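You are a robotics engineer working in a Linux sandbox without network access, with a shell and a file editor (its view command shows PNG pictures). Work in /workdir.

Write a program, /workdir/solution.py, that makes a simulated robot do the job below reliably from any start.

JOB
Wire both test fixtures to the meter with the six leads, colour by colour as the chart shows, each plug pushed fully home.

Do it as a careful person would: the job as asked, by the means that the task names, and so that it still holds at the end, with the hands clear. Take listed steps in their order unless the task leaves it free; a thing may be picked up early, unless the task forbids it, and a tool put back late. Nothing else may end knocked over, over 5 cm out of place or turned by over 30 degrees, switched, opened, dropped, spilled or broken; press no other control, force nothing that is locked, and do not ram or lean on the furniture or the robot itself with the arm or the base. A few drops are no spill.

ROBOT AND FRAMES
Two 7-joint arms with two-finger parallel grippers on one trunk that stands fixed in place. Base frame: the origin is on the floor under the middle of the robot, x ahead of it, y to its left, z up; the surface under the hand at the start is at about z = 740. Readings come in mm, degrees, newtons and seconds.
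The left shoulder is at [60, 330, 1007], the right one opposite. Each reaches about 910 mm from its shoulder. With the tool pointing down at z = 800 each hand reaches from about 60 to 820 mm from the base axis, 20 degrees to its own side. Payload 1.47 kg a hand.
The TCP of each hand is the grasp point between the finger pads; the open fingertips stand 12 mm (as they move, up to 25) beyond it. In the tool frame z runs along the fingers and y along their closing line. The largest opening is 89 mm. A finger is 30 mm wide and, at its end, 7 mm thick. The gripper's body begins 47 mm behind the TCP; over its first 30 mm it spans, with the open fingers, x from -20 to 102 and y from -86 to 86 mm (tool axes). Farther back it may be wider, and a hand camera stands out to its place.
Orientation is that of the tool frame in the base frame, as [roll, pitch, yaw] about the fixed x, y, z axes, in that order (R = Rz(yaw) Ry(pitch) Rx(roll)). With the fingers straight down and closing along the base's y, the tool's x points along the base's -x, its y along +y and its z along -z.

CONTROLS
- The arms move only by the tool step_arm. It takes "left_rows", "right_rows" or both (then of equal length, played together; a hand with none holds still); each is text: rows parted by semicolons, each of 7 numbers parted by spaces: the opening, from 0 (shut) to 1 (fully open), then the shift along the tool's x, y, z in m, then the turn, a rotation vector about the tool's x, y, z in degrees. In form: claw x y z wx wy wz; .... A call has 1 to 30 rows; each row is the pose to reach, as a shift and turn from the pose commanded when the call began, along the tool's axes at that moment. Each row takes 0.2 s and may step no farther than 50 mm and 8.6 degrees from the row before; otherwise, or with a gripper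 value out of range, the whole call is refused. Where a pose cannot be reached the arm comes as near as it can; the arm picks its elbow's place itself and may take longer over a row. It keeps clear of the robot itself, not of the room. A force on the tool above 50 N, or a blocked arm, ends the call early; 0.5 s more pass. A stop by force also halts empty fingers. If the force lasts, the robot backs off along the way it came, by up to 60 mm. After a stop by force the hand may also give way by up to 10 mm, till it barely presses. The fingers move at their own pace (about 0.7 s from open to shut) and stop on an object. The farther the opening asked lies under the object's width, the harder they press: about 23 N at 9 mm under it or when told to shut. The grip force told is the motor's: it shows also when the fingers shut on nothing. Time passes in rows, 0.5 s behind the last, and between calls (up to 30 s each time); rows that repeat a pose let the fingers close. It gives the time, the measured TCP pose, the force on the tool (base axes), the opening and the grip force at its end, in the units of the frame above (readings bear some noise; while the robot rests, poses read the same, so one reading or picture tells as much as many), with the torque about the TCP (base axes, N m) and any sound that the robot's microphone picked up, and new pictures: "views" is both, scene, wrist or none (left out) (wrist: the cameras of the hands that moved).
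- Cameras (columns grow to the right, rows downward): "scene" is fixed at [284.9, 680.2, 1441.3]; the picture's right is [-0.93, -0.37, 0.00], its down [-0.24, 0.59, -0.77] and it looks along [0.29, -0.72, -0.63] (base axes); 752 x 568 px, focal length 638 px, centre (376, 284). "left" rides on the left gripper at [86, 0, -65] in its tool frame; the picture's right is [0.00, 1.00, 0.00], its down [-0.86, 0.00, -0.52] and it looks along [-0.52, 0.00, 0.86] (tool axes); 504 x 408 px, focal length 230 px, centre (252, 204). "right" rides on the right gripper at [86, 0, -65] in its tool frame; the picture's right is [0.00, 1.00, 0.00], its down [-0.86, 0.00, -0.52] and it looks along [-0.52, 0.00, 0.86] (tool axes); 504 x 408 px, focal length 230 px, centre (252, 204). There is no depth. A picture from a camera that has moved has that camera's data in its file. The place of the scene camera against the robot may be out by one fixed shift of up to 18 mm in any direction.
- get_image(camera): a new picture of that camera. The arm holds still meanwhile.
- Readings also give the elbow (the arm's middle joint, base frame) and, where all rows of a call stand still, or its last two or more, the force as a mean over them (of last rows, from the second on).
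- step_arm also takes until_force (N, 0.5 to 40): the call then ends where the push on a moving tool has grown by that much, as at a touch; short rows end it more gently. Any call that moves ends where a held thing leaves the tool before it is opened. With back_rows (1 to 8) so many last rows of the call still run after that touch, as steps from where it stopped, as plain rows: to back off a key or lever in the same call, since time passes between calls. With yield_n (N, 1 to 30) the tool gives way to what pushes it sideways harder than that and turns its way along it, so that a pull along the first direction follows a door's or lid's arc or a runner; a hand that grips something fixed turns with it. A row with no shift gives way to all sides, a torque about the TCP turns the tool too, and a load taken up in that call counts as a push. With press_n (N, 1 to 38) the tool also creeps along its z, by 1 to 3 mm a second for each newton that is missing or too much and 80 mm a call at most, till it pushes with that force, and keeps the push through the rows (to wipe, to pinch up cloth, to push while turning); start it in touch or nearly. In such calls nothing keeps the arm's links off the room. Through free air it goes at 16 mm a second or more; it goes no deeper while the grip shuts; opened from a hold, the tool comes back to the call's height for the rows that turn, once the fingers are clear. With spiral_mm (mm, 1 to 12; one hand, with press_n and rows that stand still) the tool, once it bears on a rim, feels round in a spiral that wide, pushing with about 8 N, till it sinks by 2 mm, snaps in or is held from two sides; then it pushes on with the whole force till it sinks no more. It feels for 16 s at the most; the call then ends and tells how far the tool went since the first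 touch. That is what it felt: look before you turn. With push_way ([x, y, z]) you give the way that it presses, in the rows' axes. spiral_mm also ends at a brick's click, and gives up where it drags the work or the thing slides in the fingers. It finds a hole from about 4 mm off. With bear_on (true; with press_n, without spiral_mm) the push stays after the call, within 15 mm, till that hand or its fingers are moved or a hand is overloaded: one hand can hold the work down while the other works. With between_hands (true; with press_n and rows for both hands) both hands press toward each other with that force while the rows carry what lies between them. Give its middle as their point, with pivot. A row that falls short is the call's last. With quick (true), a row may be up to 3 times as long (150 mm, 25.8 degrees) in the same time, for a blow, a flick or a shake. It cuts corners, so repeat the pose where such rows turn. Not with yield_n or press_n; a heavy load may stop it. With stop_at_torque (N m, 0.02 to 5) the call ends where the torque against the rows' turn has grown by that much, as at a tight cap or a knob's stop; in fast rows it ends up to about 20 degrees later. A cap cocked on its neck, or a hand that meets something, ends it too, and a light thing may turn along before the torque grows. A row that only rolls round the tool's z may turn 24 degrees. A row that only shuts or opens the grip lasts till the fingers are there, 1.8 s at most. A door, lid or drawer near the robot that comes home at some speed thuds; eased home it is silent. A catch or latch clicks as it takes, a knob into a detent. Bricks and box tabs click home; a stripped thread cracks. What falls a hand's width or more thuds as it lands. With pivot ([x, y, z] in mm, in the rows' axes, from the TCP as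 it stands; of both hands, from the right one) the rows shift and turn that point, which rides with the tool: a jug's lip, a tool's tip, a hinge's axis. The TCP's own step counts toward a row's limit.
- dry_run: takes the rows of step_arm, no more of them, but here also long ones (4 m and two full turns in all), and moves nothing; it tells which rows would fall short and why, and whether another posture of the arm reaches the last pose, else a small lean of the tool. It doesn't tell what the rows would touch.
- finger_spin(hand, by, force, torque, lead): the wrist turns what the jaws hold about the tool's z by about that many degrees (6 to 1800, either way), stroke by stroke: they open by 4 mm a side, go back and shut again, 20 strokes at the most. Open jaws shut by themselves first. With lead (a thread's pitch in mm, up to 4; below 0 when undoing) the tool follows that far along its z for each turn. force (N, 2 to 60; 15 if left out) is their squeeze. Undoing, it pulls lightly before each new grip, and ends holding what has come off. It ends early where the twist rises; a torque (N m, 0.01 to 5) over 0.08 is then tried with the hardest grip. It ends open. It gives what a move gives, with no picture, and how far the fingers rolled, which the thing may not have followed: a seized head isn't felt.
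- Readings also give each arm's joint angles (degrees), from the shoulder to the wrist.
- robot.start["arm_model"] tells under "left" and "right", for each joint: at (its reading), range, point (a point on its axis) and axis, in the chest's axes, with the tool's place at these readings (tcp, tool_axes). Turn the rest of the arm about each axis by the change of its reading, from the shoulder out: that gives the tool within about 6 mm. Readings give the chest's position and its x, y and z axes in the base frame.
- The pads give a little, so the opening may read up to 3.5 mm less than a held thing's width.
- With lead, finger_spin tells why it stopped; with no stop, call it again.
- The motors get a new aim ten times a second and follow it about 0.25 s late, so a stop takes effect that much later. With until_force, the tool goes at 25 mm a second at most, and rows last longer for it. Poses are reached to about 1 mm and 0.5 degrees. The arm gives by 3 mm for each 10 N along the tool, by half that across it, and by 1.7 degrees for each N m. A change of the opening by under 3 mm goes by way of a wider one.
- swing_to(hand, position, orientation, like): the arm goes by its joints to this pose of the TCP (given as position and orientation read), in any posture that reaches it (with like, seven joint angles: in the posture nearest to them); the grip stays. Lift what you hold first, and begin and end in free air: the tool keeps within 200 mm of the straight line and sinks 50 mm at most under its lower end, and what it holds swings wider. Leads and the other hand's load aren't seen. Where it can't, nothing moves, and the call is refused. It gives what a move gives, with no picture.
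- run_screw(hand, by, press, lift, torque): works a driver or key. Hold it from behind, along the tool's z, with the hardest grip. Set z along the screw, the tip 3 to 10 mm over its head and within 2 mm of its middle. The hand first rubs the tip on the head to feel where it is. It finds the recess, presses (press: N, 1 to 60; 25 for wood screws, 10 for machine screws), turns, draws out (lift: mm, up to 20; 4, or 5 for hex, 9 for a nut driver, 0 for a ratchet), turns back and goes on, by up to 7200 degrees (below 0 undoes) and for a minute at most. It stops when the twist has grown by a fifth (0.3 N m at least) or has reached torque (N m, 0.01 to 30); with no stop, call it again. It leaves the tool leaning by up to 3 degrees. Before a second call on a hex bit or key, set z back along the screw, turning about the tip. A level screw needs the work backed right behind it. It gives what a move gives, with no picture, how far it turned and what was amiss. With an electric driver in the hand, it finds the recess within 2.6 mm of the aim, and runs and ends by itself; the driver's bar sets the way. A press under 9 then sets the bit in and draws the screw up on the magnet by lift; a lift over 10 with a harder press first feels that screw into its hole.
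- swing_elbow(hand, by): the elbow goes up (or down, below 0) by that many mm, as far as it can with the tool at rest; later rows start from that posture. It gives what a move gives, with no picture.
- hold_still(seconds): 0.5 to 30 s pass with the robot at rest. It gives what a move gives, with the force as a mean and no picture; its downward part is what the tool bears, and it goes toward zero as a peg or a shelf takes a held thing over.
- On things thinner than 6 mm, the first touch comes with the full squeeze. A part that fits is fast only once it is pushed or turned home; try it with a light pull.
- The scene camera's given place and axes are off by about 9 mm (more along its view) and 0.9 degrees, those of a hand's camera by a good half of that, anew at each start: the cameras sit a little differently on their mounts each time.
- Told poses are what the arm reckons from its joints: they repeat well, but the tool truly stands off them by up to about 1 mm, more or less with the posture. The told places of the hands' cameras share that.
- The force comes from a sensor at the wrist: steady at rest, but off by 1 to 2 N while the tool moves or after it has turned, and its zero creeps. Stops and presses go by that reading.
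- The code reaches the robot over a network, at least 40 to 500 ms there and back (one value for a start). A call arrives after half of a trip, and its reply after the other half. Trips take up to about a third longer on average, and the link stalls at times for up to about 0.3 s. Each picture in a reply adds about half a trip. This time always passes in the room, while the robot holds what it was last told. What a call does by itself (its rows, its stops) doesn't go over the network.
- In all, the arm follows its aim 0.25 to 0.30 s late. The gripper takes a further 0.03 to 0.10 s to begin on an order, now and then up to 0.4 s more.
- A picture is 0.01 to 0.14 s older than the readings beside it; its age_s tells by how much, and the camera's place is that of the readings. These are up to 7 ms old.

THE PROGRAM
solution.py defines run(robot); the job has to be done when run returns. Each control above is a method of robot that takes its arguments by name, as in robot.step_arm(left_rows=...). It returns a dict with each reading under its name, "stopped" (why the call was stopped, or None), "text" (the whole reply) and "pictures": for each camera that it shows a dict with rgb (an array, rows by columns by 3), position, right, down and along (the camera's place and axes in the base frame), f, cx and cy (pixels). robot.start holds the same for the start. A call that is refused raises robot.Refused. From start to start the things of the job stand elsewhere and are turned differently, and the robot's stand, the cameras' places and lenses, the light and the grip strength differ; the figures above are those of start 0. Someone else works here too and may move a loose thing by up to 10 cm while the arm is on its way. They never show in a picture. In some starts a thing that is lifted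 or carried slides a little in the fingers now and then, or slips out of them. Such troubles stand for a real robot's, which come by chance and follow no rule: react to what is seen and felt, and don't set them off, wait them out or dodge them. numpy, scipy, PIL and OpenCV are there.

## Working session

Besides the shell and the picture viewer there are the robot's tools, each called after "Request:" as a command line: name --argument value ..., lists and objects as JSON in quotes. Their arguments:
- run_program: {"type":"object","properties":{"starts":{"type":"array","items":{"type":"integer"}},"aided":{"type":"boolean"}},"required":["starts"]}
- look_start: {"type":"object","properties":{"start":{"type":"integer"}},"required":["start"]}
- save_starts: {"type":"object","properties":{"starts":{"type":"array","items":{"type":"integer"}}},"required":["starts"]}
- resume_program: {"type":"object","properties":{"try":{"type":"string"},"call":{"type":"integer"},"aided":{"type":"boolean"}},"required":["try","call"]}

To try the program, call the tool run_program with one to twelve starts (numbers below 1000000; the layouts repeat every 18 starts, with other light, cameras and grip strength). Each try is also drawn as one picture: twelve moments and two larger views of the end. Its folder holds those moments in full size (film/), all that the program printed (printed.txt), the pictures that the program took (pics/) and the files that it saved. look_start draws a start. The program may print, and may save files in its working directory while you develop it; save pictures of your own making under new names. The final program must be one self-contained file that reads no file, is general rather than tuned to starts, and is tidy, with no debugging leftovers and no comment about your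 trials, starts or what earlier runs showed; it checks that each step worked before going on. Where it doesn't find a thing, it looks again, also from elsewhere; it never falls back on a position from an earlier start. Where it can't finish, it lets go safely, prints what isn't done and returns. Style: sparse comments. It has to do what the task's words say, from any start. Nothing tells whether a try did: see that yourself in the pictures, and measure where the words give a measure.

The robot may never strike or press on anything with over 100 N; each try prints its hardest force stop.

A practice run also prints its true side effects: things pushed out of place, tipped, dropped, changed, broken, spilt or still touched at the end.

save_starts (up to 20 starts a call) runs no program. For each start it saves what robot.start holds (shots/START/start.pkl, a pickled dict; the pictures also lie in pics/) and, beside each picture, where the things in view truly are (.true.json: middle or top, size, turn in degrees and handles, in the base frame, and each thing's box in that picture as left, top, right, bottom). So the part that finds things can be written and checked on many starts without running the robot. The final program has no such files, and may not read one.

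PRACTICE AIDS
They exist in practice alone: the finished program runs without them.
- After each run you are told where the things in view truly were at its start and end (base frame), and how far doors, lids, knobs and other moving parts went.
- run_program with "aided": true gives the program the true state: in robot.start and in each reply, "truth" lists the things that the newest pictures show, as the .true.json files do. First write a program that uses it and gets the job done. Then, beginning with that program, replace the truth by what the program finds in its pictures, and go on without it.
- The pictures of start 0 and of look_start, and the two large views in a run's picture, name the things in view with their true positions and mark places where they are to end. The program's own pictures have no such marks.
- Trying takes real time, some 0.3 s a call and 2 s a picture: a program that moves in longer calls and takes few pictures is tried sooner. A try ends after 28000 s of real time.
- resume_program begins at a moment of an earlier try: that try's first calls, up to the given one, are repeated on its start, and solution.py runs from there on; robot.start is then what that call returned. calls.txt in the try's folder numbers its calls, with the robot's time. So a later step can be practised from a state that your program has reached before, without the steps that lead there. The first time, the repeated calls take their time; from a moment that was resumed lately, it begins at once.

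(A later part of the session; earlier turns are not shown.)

Request:
run_program --starts '[5]' --aided true

```text
start 5: the program ran to its end; ended at 85 s after 50 calls; force stops 0; side effects: none; picture: runs/012_start5/film.png
truly, at the start (base frame, mm): red test lead middle [425.0, 166.0, 742.0]; red plug middle [561.0, 175.0, 746.0], turned -100.0 degrees; red plug middle [550.0, 112.0, 746.0], turned -100.0 degrees; black test lead middle [474.0, -89.0, 743.0]; black plug middle [588.0, -13.0, 746.0], turned -70.0 degrees; black plug middle [610.0, -74.0, 746.0], turned -70.0 degrees; yellow test lead middle [530.0, 148.0, 744.0]; yellow plug middle [662.0, 161.0, 746.0], turned -96.0 degrees; yellow plug middle [655.0, 97.0, 746.0], turned -96.0 degrees; yellow test lead middle [533.0, -108.0, 745.0]; yellow plug middle [670.0, -139.0, 746.0], turned -129.0 degrees; yellow plug middle [630.0, -189.0, 746.0], turned -129.0 degrees; black test lead middle [412.0, -390.0, 742.0]; black plug middle [541.0, -348.0, 746.0], turned -80.0 degrees; black plug middle [547.0, -411.0, 746.0], turned -85.0 degrees; red test lead middle [504.0, -350.0, 743.0]
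truly, at the end (base frame, mm): red test lead middle [425.0, 166.0, 742.0]; red plug middle [561.0, 175.0, 746.0], turned -100.0 degrees; red plug middle [550.0, 112.0, 746.0], turned -100.0 degrees; black test lead middle [474.0, -89.0, 743.0]; black plug middle [588.0, -13.0, 746.0], turned -70.0 degrees; black plug middle [610.0, -74.0, 746.0], turned -70.0 degrees; yellow test lead middle [530.0, 148.0, 744.0]; yellow plug middle [662.0, 161.0, 746.0], turned -96.0 degrees; yellow plug middle [655.0, 97.0, 746.0], turned -96.0 degrees; yellow test lead middle [533.0, -108.0, 745.0]; yellow plug middle [670.0, -139.0, 746.0], turned -129.0 degrees; yellow plug middle [630.0, -189.0, 746.0], turned -129.0 degrees; black test lead middle [412.0, -390.0, 742.0]; black plug middle [541.0, -348.0, 746.0], turned -80.0 degrees; black plug middle [547.0, -411.0, 746.0], turned -85.0 degrees; red test lead middle [504.0, -350.0, 743.0]
```

```bash
cd /workdir && sed -E 's/ +/ /g' runs/012_start5/log.txt
```

```text
[0 0] [53.7, -21.3, -16.2, 109.8, -5.9, 90.6, -141.5]
[1 4] swing left [-122. 51. 135. 128. -34. 93. -127.] [-18.9, 524.1, 1219.0] [-0.3 0.4 0. ] None
[1 4] [63.6, -38.2, -24.8, 120.7, -15.1, 94.7, -137.6]
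[2 10] swing right [-122. 51. 134. 128. -34. 93. -127.] [-18.1, -523.9, 1219.1] [-0.1 -0.4 0.2] None
[3 12] over [ -92. 35. 117. 125. -27. 82. -142.]
[4 13] swing right [ -90. 38. 116. 124. -29. 83. -140.] [107.9, -493.0, 1251.0] [ 0.2 -0.2 0.2] None
[5 15] 400 -400 0 err 1 0 [-118 48 102 153 -64 54 -134] [ 8 -540 1212]
[7 18] !move right [ 400. -400. 800.] 43 6 err 2.1 -6.8 [ 0.2 0.5 -0.2] None [-103.3, 117.8, 106.0, 149.0, -92.5, 115.4, -175.7]
[7 18] 400 -400 55 err 2 -7 [-103 118 106 149 -92 115 -176] [ 48 -600 883]
[8 19] !move right [ 400. -400. 800.] 58 6 err 1.7 -21.8 [ 0.1 0.3 -0.3] None [-103.6, 116.8, 105.7, 149.0, -92.1, 114.7, -175.6]
[8 19] 400 -400 70 err 2 -22 [-104 117 106 149 -92 115 -176] [ 46 -602 888]
[9 20] !move right [ 400. -400. 800.] 73 6 err 1.7 -36.8 [ 0. 0.5 -0.4] None [-103.6, 116.8, 105.7, 149.0, -92.1, 114.7, -175.6]
[9 20] 400 -400 85 err 2 -37 [-104 117 106 149 -92 115 -176] [ 46 -602 888]
[10 22] 400 -400 0 err 0 0 [-106 98 103 151 -88 100 -125] [ 29 -625 978]
[11 24] over [ -66. 77. 119. 120. -55. 110. -115.]
[12 26] swing right [ -73. 65. 116. 122. -48. 101. -122.] [180.0, -560.0, 1153.2] [-0. -0.2 0.4] None
[13 27] 400 -200 0 err 0 -0 [ -75 75 99 148 -79 78 -127] [ 182 -588 1092]
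[15 31] !move right [ 400. -200. 800.] 76 6 err 0.6 -7.4 [ 0.2 0.9 -0.2] None [-70.6, 108.7, 103.9, 146.0, -90.0, 106.8, -175.5]
[15 31] 400 -200 55 err 1 -7 [ -71 109 104 146 -90 107 -176] [ 202 -579 925]
[16 32] !move right [ 400. -200. 800.] 91 6 err 0.6 -22.4 [ 0.3 0.6 -0.1] None [-70.5, 108.6, 103.9, 145.9, -90.0, 106.9, -175.4]
[16 32] 400 -200 70 err 1 -22 [ -70 109 104 146 -90 107 -175] [ 202 -579 926]
[17 33] !move right [ 400. -200. 800.] 106 6 err 0.6 -37.4 [ 0.1 0.7 -0.1] None [-70.5, 108.6, 103.9, 145.9, -90.0, 106.9, -175.4]
[17 33] 400 -200 85 err 1 -37 [ -70 109 104 146 -90 107 -175] [ 202 -579 926]
[18 35] 400 -200 0 err 1 -0 [ -71 94 102 147 -87 96 -125] [ 202 -591 998]
[19 37] over [ -65. 80. 120. 120. -57. 113. -114.]
[20 38] swing right [ -73. 65. 116. 122. -48. 101. -122.] [181.0, -560.0, 1152.9] [ 0.1 -0.6 0. ] None
[21 40] 520 -330 0 err 1 -0 [ -80 76 94 129 -81 80 -130] [ 162 -599 1083]
[23 43] !move right [ 520. -330. 800.] 55 6 err 0.9 -11.0 [ 0. 0.5 -0.3] None [-77.3, 100.2, 102.7, 127.4, -91.4, 100.1, -175.3]
[23 43] 520 -330 55 err 1 -11 [ -77 100 103 127 -91 100 -175] [ 174 -602 966]
[24 44] !move right [ 520. -330. 800.] 70 6 err 0.7 -26.1 [ 0.1 0.5 -0.2] None [-77.3, 100.1, 102.7, 127.3, -91.4, 100.2, -175.2]
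[24 44] 520 -330 70 err 1 -26 [ -77 100 103 127 -91 100 -175] [ 174 -602 967]
[25 45] !move right [ 520. -330. 800.] 85 6 err 0.7 -41.1 [ 0.1 0.4 -0.3] None [-77.3, 100.1, 102.7, 127.3, -91.4, 100.2, -175.2]
[25 45] 520 -330 85 err 1 -41 [ -77 100 103 127 -91 100 -175] [ 174 -602 967]
[26 47] 520 -330 0 err 1 -0 [ -77 95 101 129 -91 97 -129] [ 175 -604 993]
[27 49] over [ -64. 80. 120. 120. -57. 113. -114.]
[28 50] swing right [ -73. 65. 116. 122. -48. 101. -122.] [180.9, -560.1, 1153.1] [-0.2 -0.2 0.3] None
[29 53] 640 -400 0 err 1 -0 [ -66 76 88 101 -81 80 -138] [ 223 -570 1075]
[30 55] !move right [ 640. -400. 800.] 33 6 err 0.7 -4.7 [ 0.2 0.5 -0.4] None [-66.8, 85.8, 94.5, 99.6, -85.6, 87.4, -175.3]
[31 56] !move right [ 640. -400. 800.] 48 6 err 1.0 -19.8 [-0.1 0.7 -0.1] None [-66.7, 85.7, 94.4, 99.5, -85.6, 87.5, -175.2]
[31 56] 640 -400 55 err 1 -20 [ -67 86 94 100 -86 88 -175] [ 223 -578 1033]
[32 57] !move right [ 640. -400. 800.] 63 6 err 0.9 -34.8 [ 0.1 0.6 -0.1] None [-66.8, 85.7, 94.4, 99.6, -85.6, 87.5, -175.2]
[32 57] 640 -400 70 err 1 -35 [ -67 86 94 100 -86 88 -175] [ 223 -578 1033]
[33 58] !move right [ 640. -400. 800.] 78 6 err 0.9 -49.8 [-0.1 0.4 -0.2] None [-66.8, 85.7, 94.4, 99.6, -85.6, 87.5, -175.2]
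[33 58] 640 -400 85 err 1 -50 [ -67 86 94 100 -86 88 -175] [ 223 -578 1033]
[34 60] 640 -400 0 err 1 0 [ -66 83 93 101 -87 87 -138] [ 227 -573 1045]
[35 62] over [ -69. 72. 118. 121. -52. 106. -118.]
[36 63] swing right [ -73. 65. 116. 122. -48. 101. -122.] [180.1, -560.0, 1152.9] [-0.3 -0.3 0.1] None
[37 65] 640 -200 0 err 2 0 [ -44 74 85 98 -78 79 -140] [ 299 -490 1084]
[38 67] !move right [ 640. -200. 800.] 53 6 err 1.6 -5.3 [ 0. 1. -0.4] None [-45.1, 89.5, 97.2, 97.1, -88.9, 90.8, -175.3]
[39 68] !move right [ 640. -200. 800.] 68 6 err 0.8 -20.4 [-0.1 0.8 0. ] None [-45.1, 89.4, 97.2, 97.0, -88.9, 90.9, -175.2]
[39 68] 640 -200 55 err 1 -20 [ -45 89 97 97 -89 91 -175] [ 304 -501 1017]
[40 69] !move right [ 640. -200. 800.] 83 6 err 0.8 -35.4 [-0.2 0.6 0. ] None [-45.1, 89.4, 97.2, 97.0, -88.9, 90.9, -175.2]
[40 69] 640 -200 70 err 1 -35 [ -45 89 97 97 -89 91 -175] [ 304 -501 1017]
[41 70] !move right [ 640. -200. 800.] 98 6 err 0.8 -50.4 [-0.2 0.6 0. ] None [-45.1, 89.4, 97.2, 97.0, -88.9, 90.9, -175.2]
[41 70] 640 -200 85 err 1 -50 [ -45 89 97 97 -89 91 -175] [ 304 -501 1017]
[42 72] 640 -200 0 err 1 0 [ -45 88 96 98 -91 91 -139] [ 305 -499 1024]
[43 74] over [ -64. 79. 120. 121. -57. 113. -114.]
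[44 75] swing right [ -73. 65. 116. 122. -48. 101. -122.] [182.1, -560.2, 1152.1] [-0. -0.1 0. ] None
[45 78] 560 -50 0 err 1 -0 [ -32 72 85 104 -77 77 -138] [ 326 -432 1095]
[46 80] !move right [560. -50. 800.] 69 6 err 1.3 -3.6 [ 0.1 0.6 -0.7] None [-32.4, 88.8, 96.8, 102.3, -87.7, 90.0, -175.6]
[47 81] !move right [560. -50. 800.] 84 6 err 1.9 -18.8 [-0.3 0.4 -0.2] None [-32.3, 88.7, 96.7, 102.2, -87.7, 90.1, -175.5]
[47 81] 560 -50 55 err 2 -19 [ -32 89 97 102 -88 90 -176] [ 335 -442 1020]
[48 82] !move right [560. -50. 800.] 99 6 err 1.9 -33.8 [-0.1 0.5 -0.2] None [-32.3, 88.8, 96.7, 102.2, -87.7, 90.1, -175.5]
[48 82] 560 -50 70 err 2 -34 [ -32 89 97 102 -88 90 -176] [ 335 -442 1019]
[49 83] !move right [560. -50. 800.] 114 6 err 1.9 -48.8 [-0.1 0.5 0. ] None [-32.3, 88.8, 96.7, 102.2, -87.7, 90.1, -175.5]
[49 83] 560 -50 85 err 2 -49 [ -32 89 97 102 -88 90 -176] [ 335 -442 1019]
[50 85] 560 -50 0 err 1 0 [ -32 87 96 104 -90 90 -137] [ 336 -438 1030]
```

```bash
cd /workdir && cat build.sh && wc -l src/*.py && cat src/a_head.py src/e_hand.py
```

```text
#!/bin/sh
# ./build.sh -> debug build;  ./build.sh final -> clean build
cd /workdir
if [ "$1" = final ]; then cat src/[a-y]_*.py | grep -v '# DEBUG$' > solution.py; else cat src/*.py > solution.py; fi
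python3 -c "import solution" && wc -l solution.py
  114 src/a_head.py
  149 src/b_rig.py
  246 src/c_plug.py
  109 src/d_cable.py
  135 src/e_hand.py
  177 src/f_bench.py
  467 src/g_job.py
   59 src/z_debug.py
 1456 total
"""Wires two test fixtures to the meter with six banana leads. Lengths in mm, angles in degrees."""
import contextlib
import functools
import itertools
import re
from dataclasses import dataclass

import cv2
import numpy as np
from scipy import ndimage
from scipy.optimize import least_squares
from scipy.spatial.transform import Rotation

# The chart: lead colours of each group of sockets, from left to right.
FIXTURE_COLOURS = {"A": ("red", "black", "yellow"), "B": ("yellow", "black", "red")}
METER_COLOURS = ("red", "black", "yellow")

PITCH, RING_R, SOCKET_HEIGHT = 36.0, 10.5, 41.7
PIN, BARREL, TAIL = 18.0, 30.0, 10.5
PIN_R, BARREL_R, TAIL_R, END_R = 2.0, 6.3, 4.5, 2.6
CABLE = 420.0
FINGER_REACH, FINGER_HALF, FINGER_THICK = 24.0, 15.0, 7.0
OPENING, FULL_OPEN = 21.0, 89.0
ROUGH_TABLE_Z = 740.0
UP = np.array([0.0, 0.0, 1.0])


class Setback(Exception):
    """A step did not work out."""


def heading(yaw, pitch=0.0):
    a, b = np.radians(yaw), np.radians(pitch)
    return np.array([np.cos(a) * np.cos(b), np.sin(a) * np.cos(b), np.sin(b)])


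def yaw_of(v):
    return float(np.degrees(np.arctan2(v[1], v[0])))


def wrap(angle):
    return (angle + 180.0) % 360.0 - 180.0


def flat_distance(a, b):
    return float(np.hypot(a[0] - b[0], a[1] - b[1]))


def gap(points, others):
    """The least level distance between two sets of points."""
    return float(np.linalg.norm(points[:, None, :2] - others[:, :2], axis=2).min())


def at_height(point, z):
    return np.array([point[0], point[1], z], float)


def lattice(*spans):
    """All sums of steps along some directions, each given as (direction, first, last, spacing)."""
    rows = [np.outer(np.arange(first, last + spacing / 2, spacing), way) for way, first, last, spacing in spans]
    return functools.reduce(lambda sums, row: (sums[:, None] + row).reshape(-1, 3), rows)


class View:
    """A hand camera's picture, placed with the estimated error of its mount."""

    def __init__(self, picture, mount, tcp, tool, width):
        self.rgb = np.asarray(picture["rgb"], np.float32)
        self.tcp, self.tool, self.width = tcp, tool, width
        self.f = picture["f"]
        self.centre = np.array([picture["cx"], picture["cy"]]) - 0.5
        self.told_position = np.asarray(picture["position"], float)
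        self.told_axes = np.array([picture[k] for k in ("right", "down", "along")], float).T
        self.remount(mount)

    def remount(self, mount):
        self.position = self.told_position + self.told_axes @ mount[:3]
        self.axes = self.told_axes @ Rotation.from_rotvec(mount[3:], degrees=True).as_matrix()
        return self

    def project(self, points):
        q = (points - self.position) @ self.axes
        return q[..., :2] / np.maximum(q[..., 2:], 1.0) * self.f + self.centre

    def ray(self, pixel):
        return self.axes @ np.append((pixel - self.centre) / self.f, 1.0)

    def sample(self, image, points, outside=np.nan):
        return read_pixels(image, self.project(points), outside)

    def cover(self, solids):
        """Mask of the pixels taken by convex solids, each given by its corners."""
        mask = np.zeros(self.rgb.shape[:2], np.float32)
        for corners in solids:
            pixels = np.clip(self.project(corners), -2e4, 2e4).astype(np.int32)
            cv2.fillConvexPoly(mask, cv2.convexHull(pixels), 1.0)
        return mask

    def fingers(self, margin):
        inner, half = self.width / 2 - margin, FINGER_HALF + margin
        reach = FINGER_REACH - 12 * (self.width / FULL_OPEN) ** 3
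        levels = ((reach + margin, 10), (reach - 34, 22), (-47, 70))
        return [self.tcp + np.array([(x, side * y, z) for x in (-half, half) for z, thick in levels
                                     for y in (inner, inner + thick + 2 * margin)]) @ self.tool.T for side in (-1, 1)]


def read_pixels(image, pixels, outside=np.nan):
    grid = np.clip(pixels, -1e4, 1e4).astype(np.float32).reshape(-1, pixels.shape[-2], 2)
    out = cv2.remap(image, grid, None, cv2.INTER_LINEAR, borderValue=(outside,) * 4)
    return out.reshape(pixels.shape[:-1] + image.shape[2:])


def ramp(value, low, high):
    return np.clip((value - low) / (high - low), 0, 1)


# ---------------------------------------------------------------- arms

WRIST_TO_TCP = 247.0


def tool_axes(yaw, tilt):
    """Fingers down, the camera looking along yaw, the fingertips swung forward by tilt."""
    return Rotation.from_euler("ZY", [yaw, -tilt], degrees=True).as_matrix() @ np.diag([-1.0, 1.0, -1.0])


@dataclass
class Pose:
    """nip is the point between the ends of the fingers."""
    nip: np.ndarray
    yaw: float
    tilt: float

    @property
    def axes(self):
        return tool_axes(self.yaw, self.tilt)

    @property
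    def tcp(self):
        return self.nip - FINGER_REACH * self.axes[:, 2]

    def shifted(self, shift):
        return Pose(self.nip + shift, self.yaw, self.tilt)

    def at_height(self, z):
        return Pose(at_height(self.nip, z), self.yaw, self.tilt)

    def toward(self, other, share):
        return Pose(self.nip + share * (other.nip - self.nip), self.yaw + share * (other.yaw - self.yaw),
                    self.tilt + share * (other.tilt - self.tilt))


def camera_pose(position, yaw, tilt):
    return Pose(position + tool_axes(yaw, tilt) @ [-86.0, 0.0, 65.0 + FINGER_REACH], yaw, tilt)


class Hand:
    """One arm, with its own camera's measure of the cases and the table."""

    def __init__(self, robot, side):
        self.robot, self.side = robot, side
        self.sign = 1 if side == "left" else -1
        self.shoulder = np.add(robot.start["chest position"], robot.start["arm_model"][side]["point"][0])
        self.mount = np.zeros(6)
        self.boxes = {}
        self.table = ROUGH_TABLE_Z
        self.felt_table = 2.0
        self.sounds = ""
        self.read(robot.start)
        self.opening = self.width

    def read(self, reply):
        self.tcp = np.array(reply[self.side + "_position"], float)
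        self.axes = Rotation.from_euler("xyz", reply[self.side + "_orientation"], degrees=True).as_matrix()
        self.force = np.array(reply.get(self.side + "_mean force", reply[self.side + "_ft_force"]), float)
        self.width = reply[self.side + "_width"]
        self.stopped = reply["stopped"]
        self.sounds += " ".join(re.findall(r"heard: (.*)", reply["text"]))

    def own_yaw(self, yaw):
        """The same direction, reached by turning the way that this wrist has room."""
        return wrap(yaw - 60 * self.sign) + 60 * self.sign

    @property
    def pose(self):
        ahead = -self.axes[:, 0]
        return Pose(self.tcp + FINGER_REACH * self.axes[:, 2], self.own_yaw(yaw_of(ahead)),
                    float(np.degrees(np.arcsin(ahead[2]))))

    def rows(self, poses):
        rows = []
        for pose in poses:
            shift = (pose.tcp - self.tcp) @ self.axes / 1000
            turn = Rotation.from_matrix(self.axes.T @ pose.axes).as_rotvec(degrees=True)
            rows.append(" ".join(f"{v:.5f}" for v in (min(self.opening / FULL_OPEN, 1.0), *shift, *turn)))
        return {self.side + "_rows": ";".join(rows)}

    def can_take(self, pose):
        """Whether the pose lies within the arm's stretch and the wrist's twist."""
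        wrist = pose.tcp - WRIST_TO_TCP * pose.axes[:, 2] - self.shoulder
        return 200 < np.linalg.norm(wrist) < 700 and -40 < self.sign * (pose.yaw - yaw_of(wrist)) < 220

    def within_reach(self, pose):
        for _ in range(30):
            if not self.can_take(pose):
                pose = pose.toward(Pose(at_height(self.shoulder + [400, 0, 0], pose.nip[2]), 0.0, pose.tilt), 0.04)
        return pose

    def send(self, goals, step, settle, **options):
        poses, last = [], self.pose
        for goal in goals:
            turn = np.hypot(goal.yaw - last.yaw, goal.tilt - last.tilt)
            count = int(max(np.linalg.norm(goal.nip - last.nip) / step, turn / 7.5)) + 1
            poses += [last.toward(goal, (k + 1) / count) for k in range(count)]
            last = goal
        poses += [last] * settle
        for first in range(0, len(poses), 30):
            self.read(self.robot.step_arm(**self.rows(poses[first:first + 30]), **options))
            MOVED(self, poses[first:first + 30][-1], options)  # DEBUG
            if self.stopped:
                break

    def move(self, *goals, opening=None, step=40.0, settle=0):
        """Goes through the goals on straight lines."""
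        if opening is not None:
            self.opening = opening
        self.send(goals, step, settle)
        if self.stopped:
            raise Setback(self.stopped)
        if np.linalg.norm(self.pose.nip - goals[-1].nip) > 6 or abs(wrap(self.pose.yaw - goals[-1].yaw)) > 4:
            raise Setback("the arm fell short")

    def feel(self, *goals, force, step=3.0):
        """Goes slowly till it meets that force; tells whether it did."""
        self.send(goals, step, 0, until_force=force)
        return bool(self.stopped)

    def set_opening(self, opening):
        self.opening = opening
        row = f"{min(opening / FULL_OPEN, 1.0):.4f} 0 0 0 0 0 0"
        self.read(self.robot.step_arm(**{self.side + "_rows": row}))

    @property
    def holds_plug(self):
        return self.opening == 0 and 11.0 < self.width < 14.4

    def look(self):
        picture = self.robot.get_image(camera=self.side)["pictures"][self.side]
        return View(picture, self.mount, self.tcp, self.axes, self.width)
```

```bash
cd /workdir && cat src/f_bench.py src/d_cable.py
```

```text
# ---------------------------------------------------------------- the bench and the order of work

NIP_BEHIND_SHOULDER = 18.5
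HAND_HULL = np.array([(x, y, z) for z, half, front, back in ((24, 18, -15, 15), (-10, 30, -15, 15), (-47, 75, -20, 102))
                      for x in np.linspace(front, back, 4) for y in np.linspace(-half, half, 7)])


@dataclass(eq=False)
class Socket:
    side: str
    box: str
    index: int
    colour: str
    filled: bool = False
    home: bool = False

    def __str__(self):
        place = f"meter {self.side}" if self.box == "meter" else f"fixture {self.side}{self.index + 1}"
        return f"{self.colour} plug at {place}"


def grip_pose(hand, plug, tilt):
    nip = plug.at(-NIP_BEHIND_SHOULDER) + (FINGER_HALF * np.sin(np.radians(tilt)) - BARREL_R) * UP
    return Pose(nip, hand.own_yaw(plug.yaw), tilt)


def room_for(room, plug):
    return room.around(plug.at(-NIP_BEHIND_SHOULDER), plug.yaw, NIP_BEHIND_SHOULDER + PIN)


class Bench:
    """The cases, their sockets, and what the hands can do among them."""

    def __init__(self, hands):
        self.hands = hands
        self.boxes = {}
        self.sockets = []
        for first, side in ((0, "A"), (3, "B")):
            self.sockets += [Socket(side, side, k, colour) for k, colour in enumerate(FIXTURE_COLOURS[side])]
            self.sockets += [Socket(side, "meter", first + k, colour) for k, colour in enumerate(METER_COLOURS)]

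    def pair(self, side, colour):
        return [s for s in self.sockets if (s.side, s.colour) == (side, colour)]

    def open_colours(self, side):
        return [colour for colour in COLOURS if not all(s.filled for s in self.pair(side, colour))]

    def seat(self, socket, hand=None):
        """A plug that is home in this socket, as the given hand measures it."""
        hand = hand or self.hands[socket.side]
        box = hand.boxes.get(socket.box, self.boxes[socket.box])
        return Plug(socket.colour, at_height(box.sockets()[socket.index], hand.table + SOCKET_HEIGHT), box.yaw)

    def seated(self):
        return [self.seat(socket) for socket in self.sockets if socket.filled]

    def plan(self, hand, reach):
        solids = [box.corners(4) for box in self.boxes.values()]
        solids += [solid for plug in self.seated() for solid in plug.solids(2.5)[1:3]]
        return Plan(hand.look(), hand.table + BARREL_R, solids, reach)

    def clearance(self, points):
        return min([float(np.min(box.distance(points))) for box in self.boxes.values()], default=0.0)

    def admits(self, hand, pose):
        """Whether the hand can stand on the table in this pose, clear of the cases and of plugs that are home."""
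        if not hand.can_take(pose):
            return False
        hull = pose.tcp + HAND_HULL @ pose.axes.T
        low = hull[HAND_HULL[:, 2] > -20]
        return self.clearance(hull) > 5 and all(
            gap(low, plug.at(np.linspace(0, -BARREL - TAIL, 6))) > BARREL_R + 2 for plug in self.seated())

    def way(self, plug, socket):
        """The hand and its pose for taking the plug straight to the socket, or None."""
        own = self.hands[socket.side]
        for hand, tilt in sorted(itertools.product(self.hands.values(), (6, 10, 14, 18)),
                                 key=lambda option: option[1] + 9 * (option[0] is not own)):
            pose = grip_pose(hand, plug, tilt)
            if hand.can_take(grip_pose(hand, self.seat(socket), tilt)) and self.admits(hand, pose):
                return hand, pose
        return None

    def entry(self, hand, pose, room, side_cost):
        """The nearest place where the fingers can come down freely, to sweep from there to the pose; or None."""
        steps = lattice((heading(0), -66, 54, 3), (heading(90), -36, 36, 3))
        steps = steps[np.argsort(np.abs(steps) @ [1, side_cost, 0])]
        shifts = Rotation.from_euler("z", pose.yaw, degrees=True).apply(steps)
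        free = room.around(pose.nip + shifts, pose.yaw) > np.minimum(np.linalg.norm(shifts, axis=1) / 6, 2)
        return next((entry for entry in map(pose.shifted, shifts[free]) if self.admits(hand, entry)), None)

    def holds(self, hand, plug, cable):
        """The poses in which the hand can take hold of a lead, from its plug backward."""
        line = spaced([plug.at(-NIP_BEHIND_SHOULDER + 2 * TRACE_STEP), *cable])
        for k in (2, 3, *range(11, len(line) - 2)):
            along = yaw_of(line[k - 2] - line[k + 2])
            poses = (Pose(at_height(line[k - 2:k + 3].mean(axis=0), hand.table + FINGER_HALF * np.sin(np.radians(tilt))),
                          hand.own_yaw(along + turn), tilt) for turn in (0, 180) for tilt in (1, 6, 14))
            yield from itertools.islice((pose for pose in poses if self.admits(hand, pose)), 1)

    def free_spot(self, room, plug, socket, hand, hold):
        """Where the hand must bring its hold for the plug to lie free and within reach."""
        meter = self.boxes["meter"]
        anchors = [self.seat(s).shoulder for s in self.pair(socket.side, socket.colour) if s.filled]
        spots = [at_height(meter.centre - d * heading(meter.yaw) + s * heading(meter.yaw + 90), plug.middle[2])
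                 for d in range(50, 270, 8) for s in range(-420, 421, 8)]
        spots = [p for p in spots if flat_distance(p, plug.middle) > 45 and all(flat_distance(p, a) < 340 for a in anchors)]
        spots.sort(key=lambda p: flat_distance(p, plug.middle) + max((p - plug.middle) @ heading(plug.yaw), 0))
        pivot = plug.at(-CABLE / 2)
        for margin, spot in itertools.product((10, 3, -1), spots):
            turn = np.clip(wrap(yaw_of(spot - pivot) - plug.yaw), -60, 60)
            if room_for(room, Plug.around(plug.colour, spot, plug.yaw + turn)) < margin:
                continue
            goal = Pose(spot + Rotation.from_euler("z", turn, degrees=True).apply(hold.nip - plug.middle),
                        hold.yaw + turn, hold.tilt)
            if self.admits(hand, goal) and all(self.way(Plug.around(plug.colour, spot, plug.yaw + turn + spring), socket)
                                               for spring in (-8, 8)):
                return goal
        raise Setback("no free spot for the plug")


@dataclass(eq=False)
class Stage:
    """How a lead lies, and the moves open to it: (plug, socket, next stage, cost)."""
    line: np.ndarray
    moves: list


def crowding(plug, line):
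    near = gap(plug.spine[:5:2], line)
    return 0.7 * ramp(near, 26, 17) + 0.3 * ramp(near, 50, 20)


def first_stage(bench, side, plan, plugs):
    """The ways to finish one lead, from its loose plugs."""
    sockets = bench.pair(side, plugs[0].colour)
    empty = [s for s in sockets if not s.filled]
    ends = plugs + [bench.seat(s) for s in sockets if s.filled]
    halves = [course(plan, end) for end in ends]

    def effort(plug, socket):
        way = bench.way(plug, socket)
        return abs(plug.yaw) / 300 + (0.15 * (way[0] is not bench.hands[side]) if way else 1.3)

    done = Stage(lie(*map(bench.seat, sockets), False)[0], [])
    moves = []
    for (k, plug), socket in itertools.product(enumerate(plugs), empty):
        cost, after = effort(plug, socket) + sum(crowding(plug, h) for h in halves if h is not halves[k]), done
        if len(plugs) == 2:
            mate, last = plugs[1 - k], empty[1 - empty.index(socket)]
            seat = bench.seat(socket)
            line, turned_mate = lie(seat, mate, True)
            crossed = (plug.middle - mate.middle) @ (seat.shoulder - bench.seat(last).shoulder) < 0
            cost += 0.6 * crossed + ramp(flat_distance(seat.middle, mate.middle), 260, 380)
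            after = Stage(line, [(turned_mate, last, done,
                                  effort(turned_mate, last) + crowding(turned_mate, line[:len(line) // 2]))])
        moves.append((plug, socket, after, cost))
    return Stage(np.concatenate(halves), moves)


def best_move(stages, penalty):
    """The first move of the order in which the fewest plugs get covered by leads before their turn."""
    def options(state):
        for k, stage in enumerate(state):
            others = state[:k] + state[k + 1:]
            for plug, socket, after, cost in stage.moves:
                cost += sum(crowding(plug, other.line) + 0.04 * (len(other.moves) == 1) for other in others)
                yield cost + rest(state[:k] + (after,) + state[k + 1:]), plug, socket

    @functools.lru_cache(maxsize=None)
    def rest(state):
        return min((option[0] for option in options(state)), default=0.0)

    LOG("  plan", " ".join("%s%.0f>%s%d:%.2f" % (p.colour[0], p.middle[1], s.box[0], s.index, c) for c, p, s in sorted(options(tuple(stages)), key=lambda o: o[0])[:4]))  # DEBUG
    return min(options(tuple(stages)), key=lambda option: option[0] + penalty(option[1]))[1:]


TRACE_STEP = 5.0
TRACE_TURNS = np.array([0.0, -4, 4, -9, 9, -16, 16, -26, 26])


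def cable_start(plan, plug):
    """Where the cable leaves the plug in the plan, and its direction there."""
    tail, behind = plan.shadow(plan.view.project(plug.at(-BARREL - TAIL - np.array([0.0, 10.0]))))
    return tail[:2], yaw_of(behind - tail)


def follow(plan, plug, length):
    """Beam search along a plug's cable. Yields after each step the paths, their directions and mean support."""
    support = np.maximum(cv2.GaussianBlur(plan.lines[plug.colour], (0, 0), 0.8), 0.45 * (plan.any + 1 - plan.seen))
    start, yaw = cable_start(plan, plug)
    paths, yaws, totals = start[None, None], np.array([yaw]), np.zeros(1)
    for count in range(1, int(length / TRACE_STEP) + 1):
        parents = np.repeat(np.arange(len(yaws)), len(TRACE_TURNS))
        turns = np.tile(TRACE_TURNS, len(yaws))
        yaws = yaws[parents] + turns
        points = paths[parents, -1] + TRACE_STEP * np.c_[np.cos(np.radians(yaws)), np.sin(np.radians(yaws))]
        totals = totals[parents] + plan.read(support, points) - (turns / 30) ** 2
        order = np.argsort(-totals)
        cells = np.round(np.c_[points / 3, yaws % 360 / 12]) @ [1e6, 1e2, 1]
        keep = order[np.sort(np.unique(cells[order], return_index=True)[1])[:700]]
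        paths = np.concatenate([paths[parents[keep]], points[keep, None]], axis=1)
        yaws, totals = yaws[keep], totals[keep]
        yield paths, yaws, totals / count


def trace(plan, plug, length):
    """The likeliest course of the first stretch of a plug's cable, and its support."""
    *_, (paths, _, supports) = follow(plan, plug, length)
    return paths[0], float(supports[0])


def links(plan, seated, others):
    """For each of the other plugs, the support for a whole cable that runs there from the seated one."""
    ends = [cable_start(plan, other) for other in others]
    length = CABLE + (cable_start(plan, seated)[0] - seated.at(-BARREL - TAIL)[:2]) @ heading(seated.yaw)[:2]
    best = np.zeros(len(others))
    for paths, yaws, supports in follow(plan, seated, length + 50):
        misfit = abs((paths.shape[1] - 1) * TRACE_STEP - length)
        for k, (point, yaw) in enumerate(ends):
            there = (np.linalg.norm(paths[:, -1] - point, axis=1) < 5) & (np.abs(wrap(yaws - yaw - 180)) < 40)
            if misfit < 80 and there.any():
                best[k] = max(best[k], supports[there].max() - 0.3 * (misfit / 70) ** 2)
    return best


def course(plan, plug):
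    """A plug and its half of the lead, as a line."""
    return spaced([plug.at(PIN), plug.at(-BARREL), *trace(plan, plug, CABLE / 2)[0]])


class Room:
    """Tells how far a place is from everything but the given plug and the start of its cable."""

    def __init__(self, plan, plug, seated):
        self.plan = plan
        self.cable = trace(plan, plug, 120)[0]
        own, pin = np.zeros((2, *plan.seen.shape), np.uint8)
        for image, solid in zip((pin, own, own), plug.solids(3.0)):
            corners = plan.shadow(plan.view.project(solid))[:, :2] - plan.origin
            cv2.fillConvexPoly(image, cv2.convexHull(np.round(corners).astype(np.int32)), 1)
        cv2.polylines(own, [np.round(self.cable - plan.origin).astype(np.int32)], False, 1, 9)
        shade = cv2.dilate(own, np.ones((7, 7), np.uint8))
        foreign = [plan.lines[c] for c in ("red", "yellow") if c != plug.colour] + [plan.solid - plan.masks[plug.colour]]
        taken = (np.maximum.reduce([plan.any * (1 - shade), plan.solid * (1 - own), *foreign]) > 0.6) * (1 - pin)
        _, labels, stats, _ = cv2.connectedComponentsWithStats(taken)
        taken[stats[labels, cv2.CC_STAT_AREA] < 30] = 0

        # Near a plug that is home a cable may hang in the air, and is then drawn out of its place.
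        heights = [ramp(np.linalg.norm(plan.cells - other.at(-BARREL - TAIL)[:2], axis=2), 140, 10) for other in seated]
        if heights:
            hanging = np.dstack([plan.cells, plan.z + np.max(heights, axis=0) * (SOCKET_HEIGHT - BARREL_R)])
            taken |= plan.read(taken, plan.shadow(plan.view.project(hanging).reshape(-1, 2)).reshape(hanging.shape))
        taken[plan.seen < 0.5] = 1
        self.distance = cv2.distanceTransform(1 - taken, cv2.DIST_L2, 3)

    def around(self, points, yaw, ahead=FINGER_HALF):
        """The gap beside open fingers at each point; below zero, something lies under or between them."""
        half = OPENING / 2 + FINGER_THICK
        prints = lattice((heading(yaw), -FINGER_HALF, ahead, 3), (heading(yaw + 90), -half, half, half / 5))
        return self.plan.read(self.distance, points[..., None, :] + prints).min(axis=-1) - 1


def lie(seated, other, loose):
    """The U that a lead forms from a seated plug to its other plug, and the latter, turned if it is loose."""
    back, left = -heading(seated.yaw), heading(seated.yaw + 90)
    knee = seated.at(-BARREL - TAIL - 25)
    end = other.middle if loose else other.at(-BARREL - TAIL - 25)
    apart = (end - knee) @ left
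    bend = knee + np.outer((0.42 if loose else 0.5) * apart + np.copysign(22, apart) * np.array([-1, 1]), left)
    depths = np.linspace(max((end - knee) @ back, 0), 260, 20)
    lengths = [44 + flat_distance(knee, bend[0] + d * back) + flat_distance(end, bend[1] + d * back) for d in depths]
    bend = bend + np.interp(CABLE if loose else CABLE - 50, lengths, depths) * back
    if loose:
        other = Plug.around(other.colour, end, yaw_of(end - bend[1]))
    return spaced([seated.shoulder, knee, *bend, end, other.at(PIN)]), other


def spaced(corners):
    """Evenly spaced points along a line, seen from above."""
    corners = np.array([corner[:2] for corner in corners])
    run = np.r_[0, np.cumsum(np.linalg.norm(np.diff(corners, axis=0), axis=1))]
    steps = np.arange(0, run[-1], TRACE_STEP)
    return np.c_[np.interp(steps, run, corners[:, 0]), np.interp(steps, run, corners[:, 1])]
```

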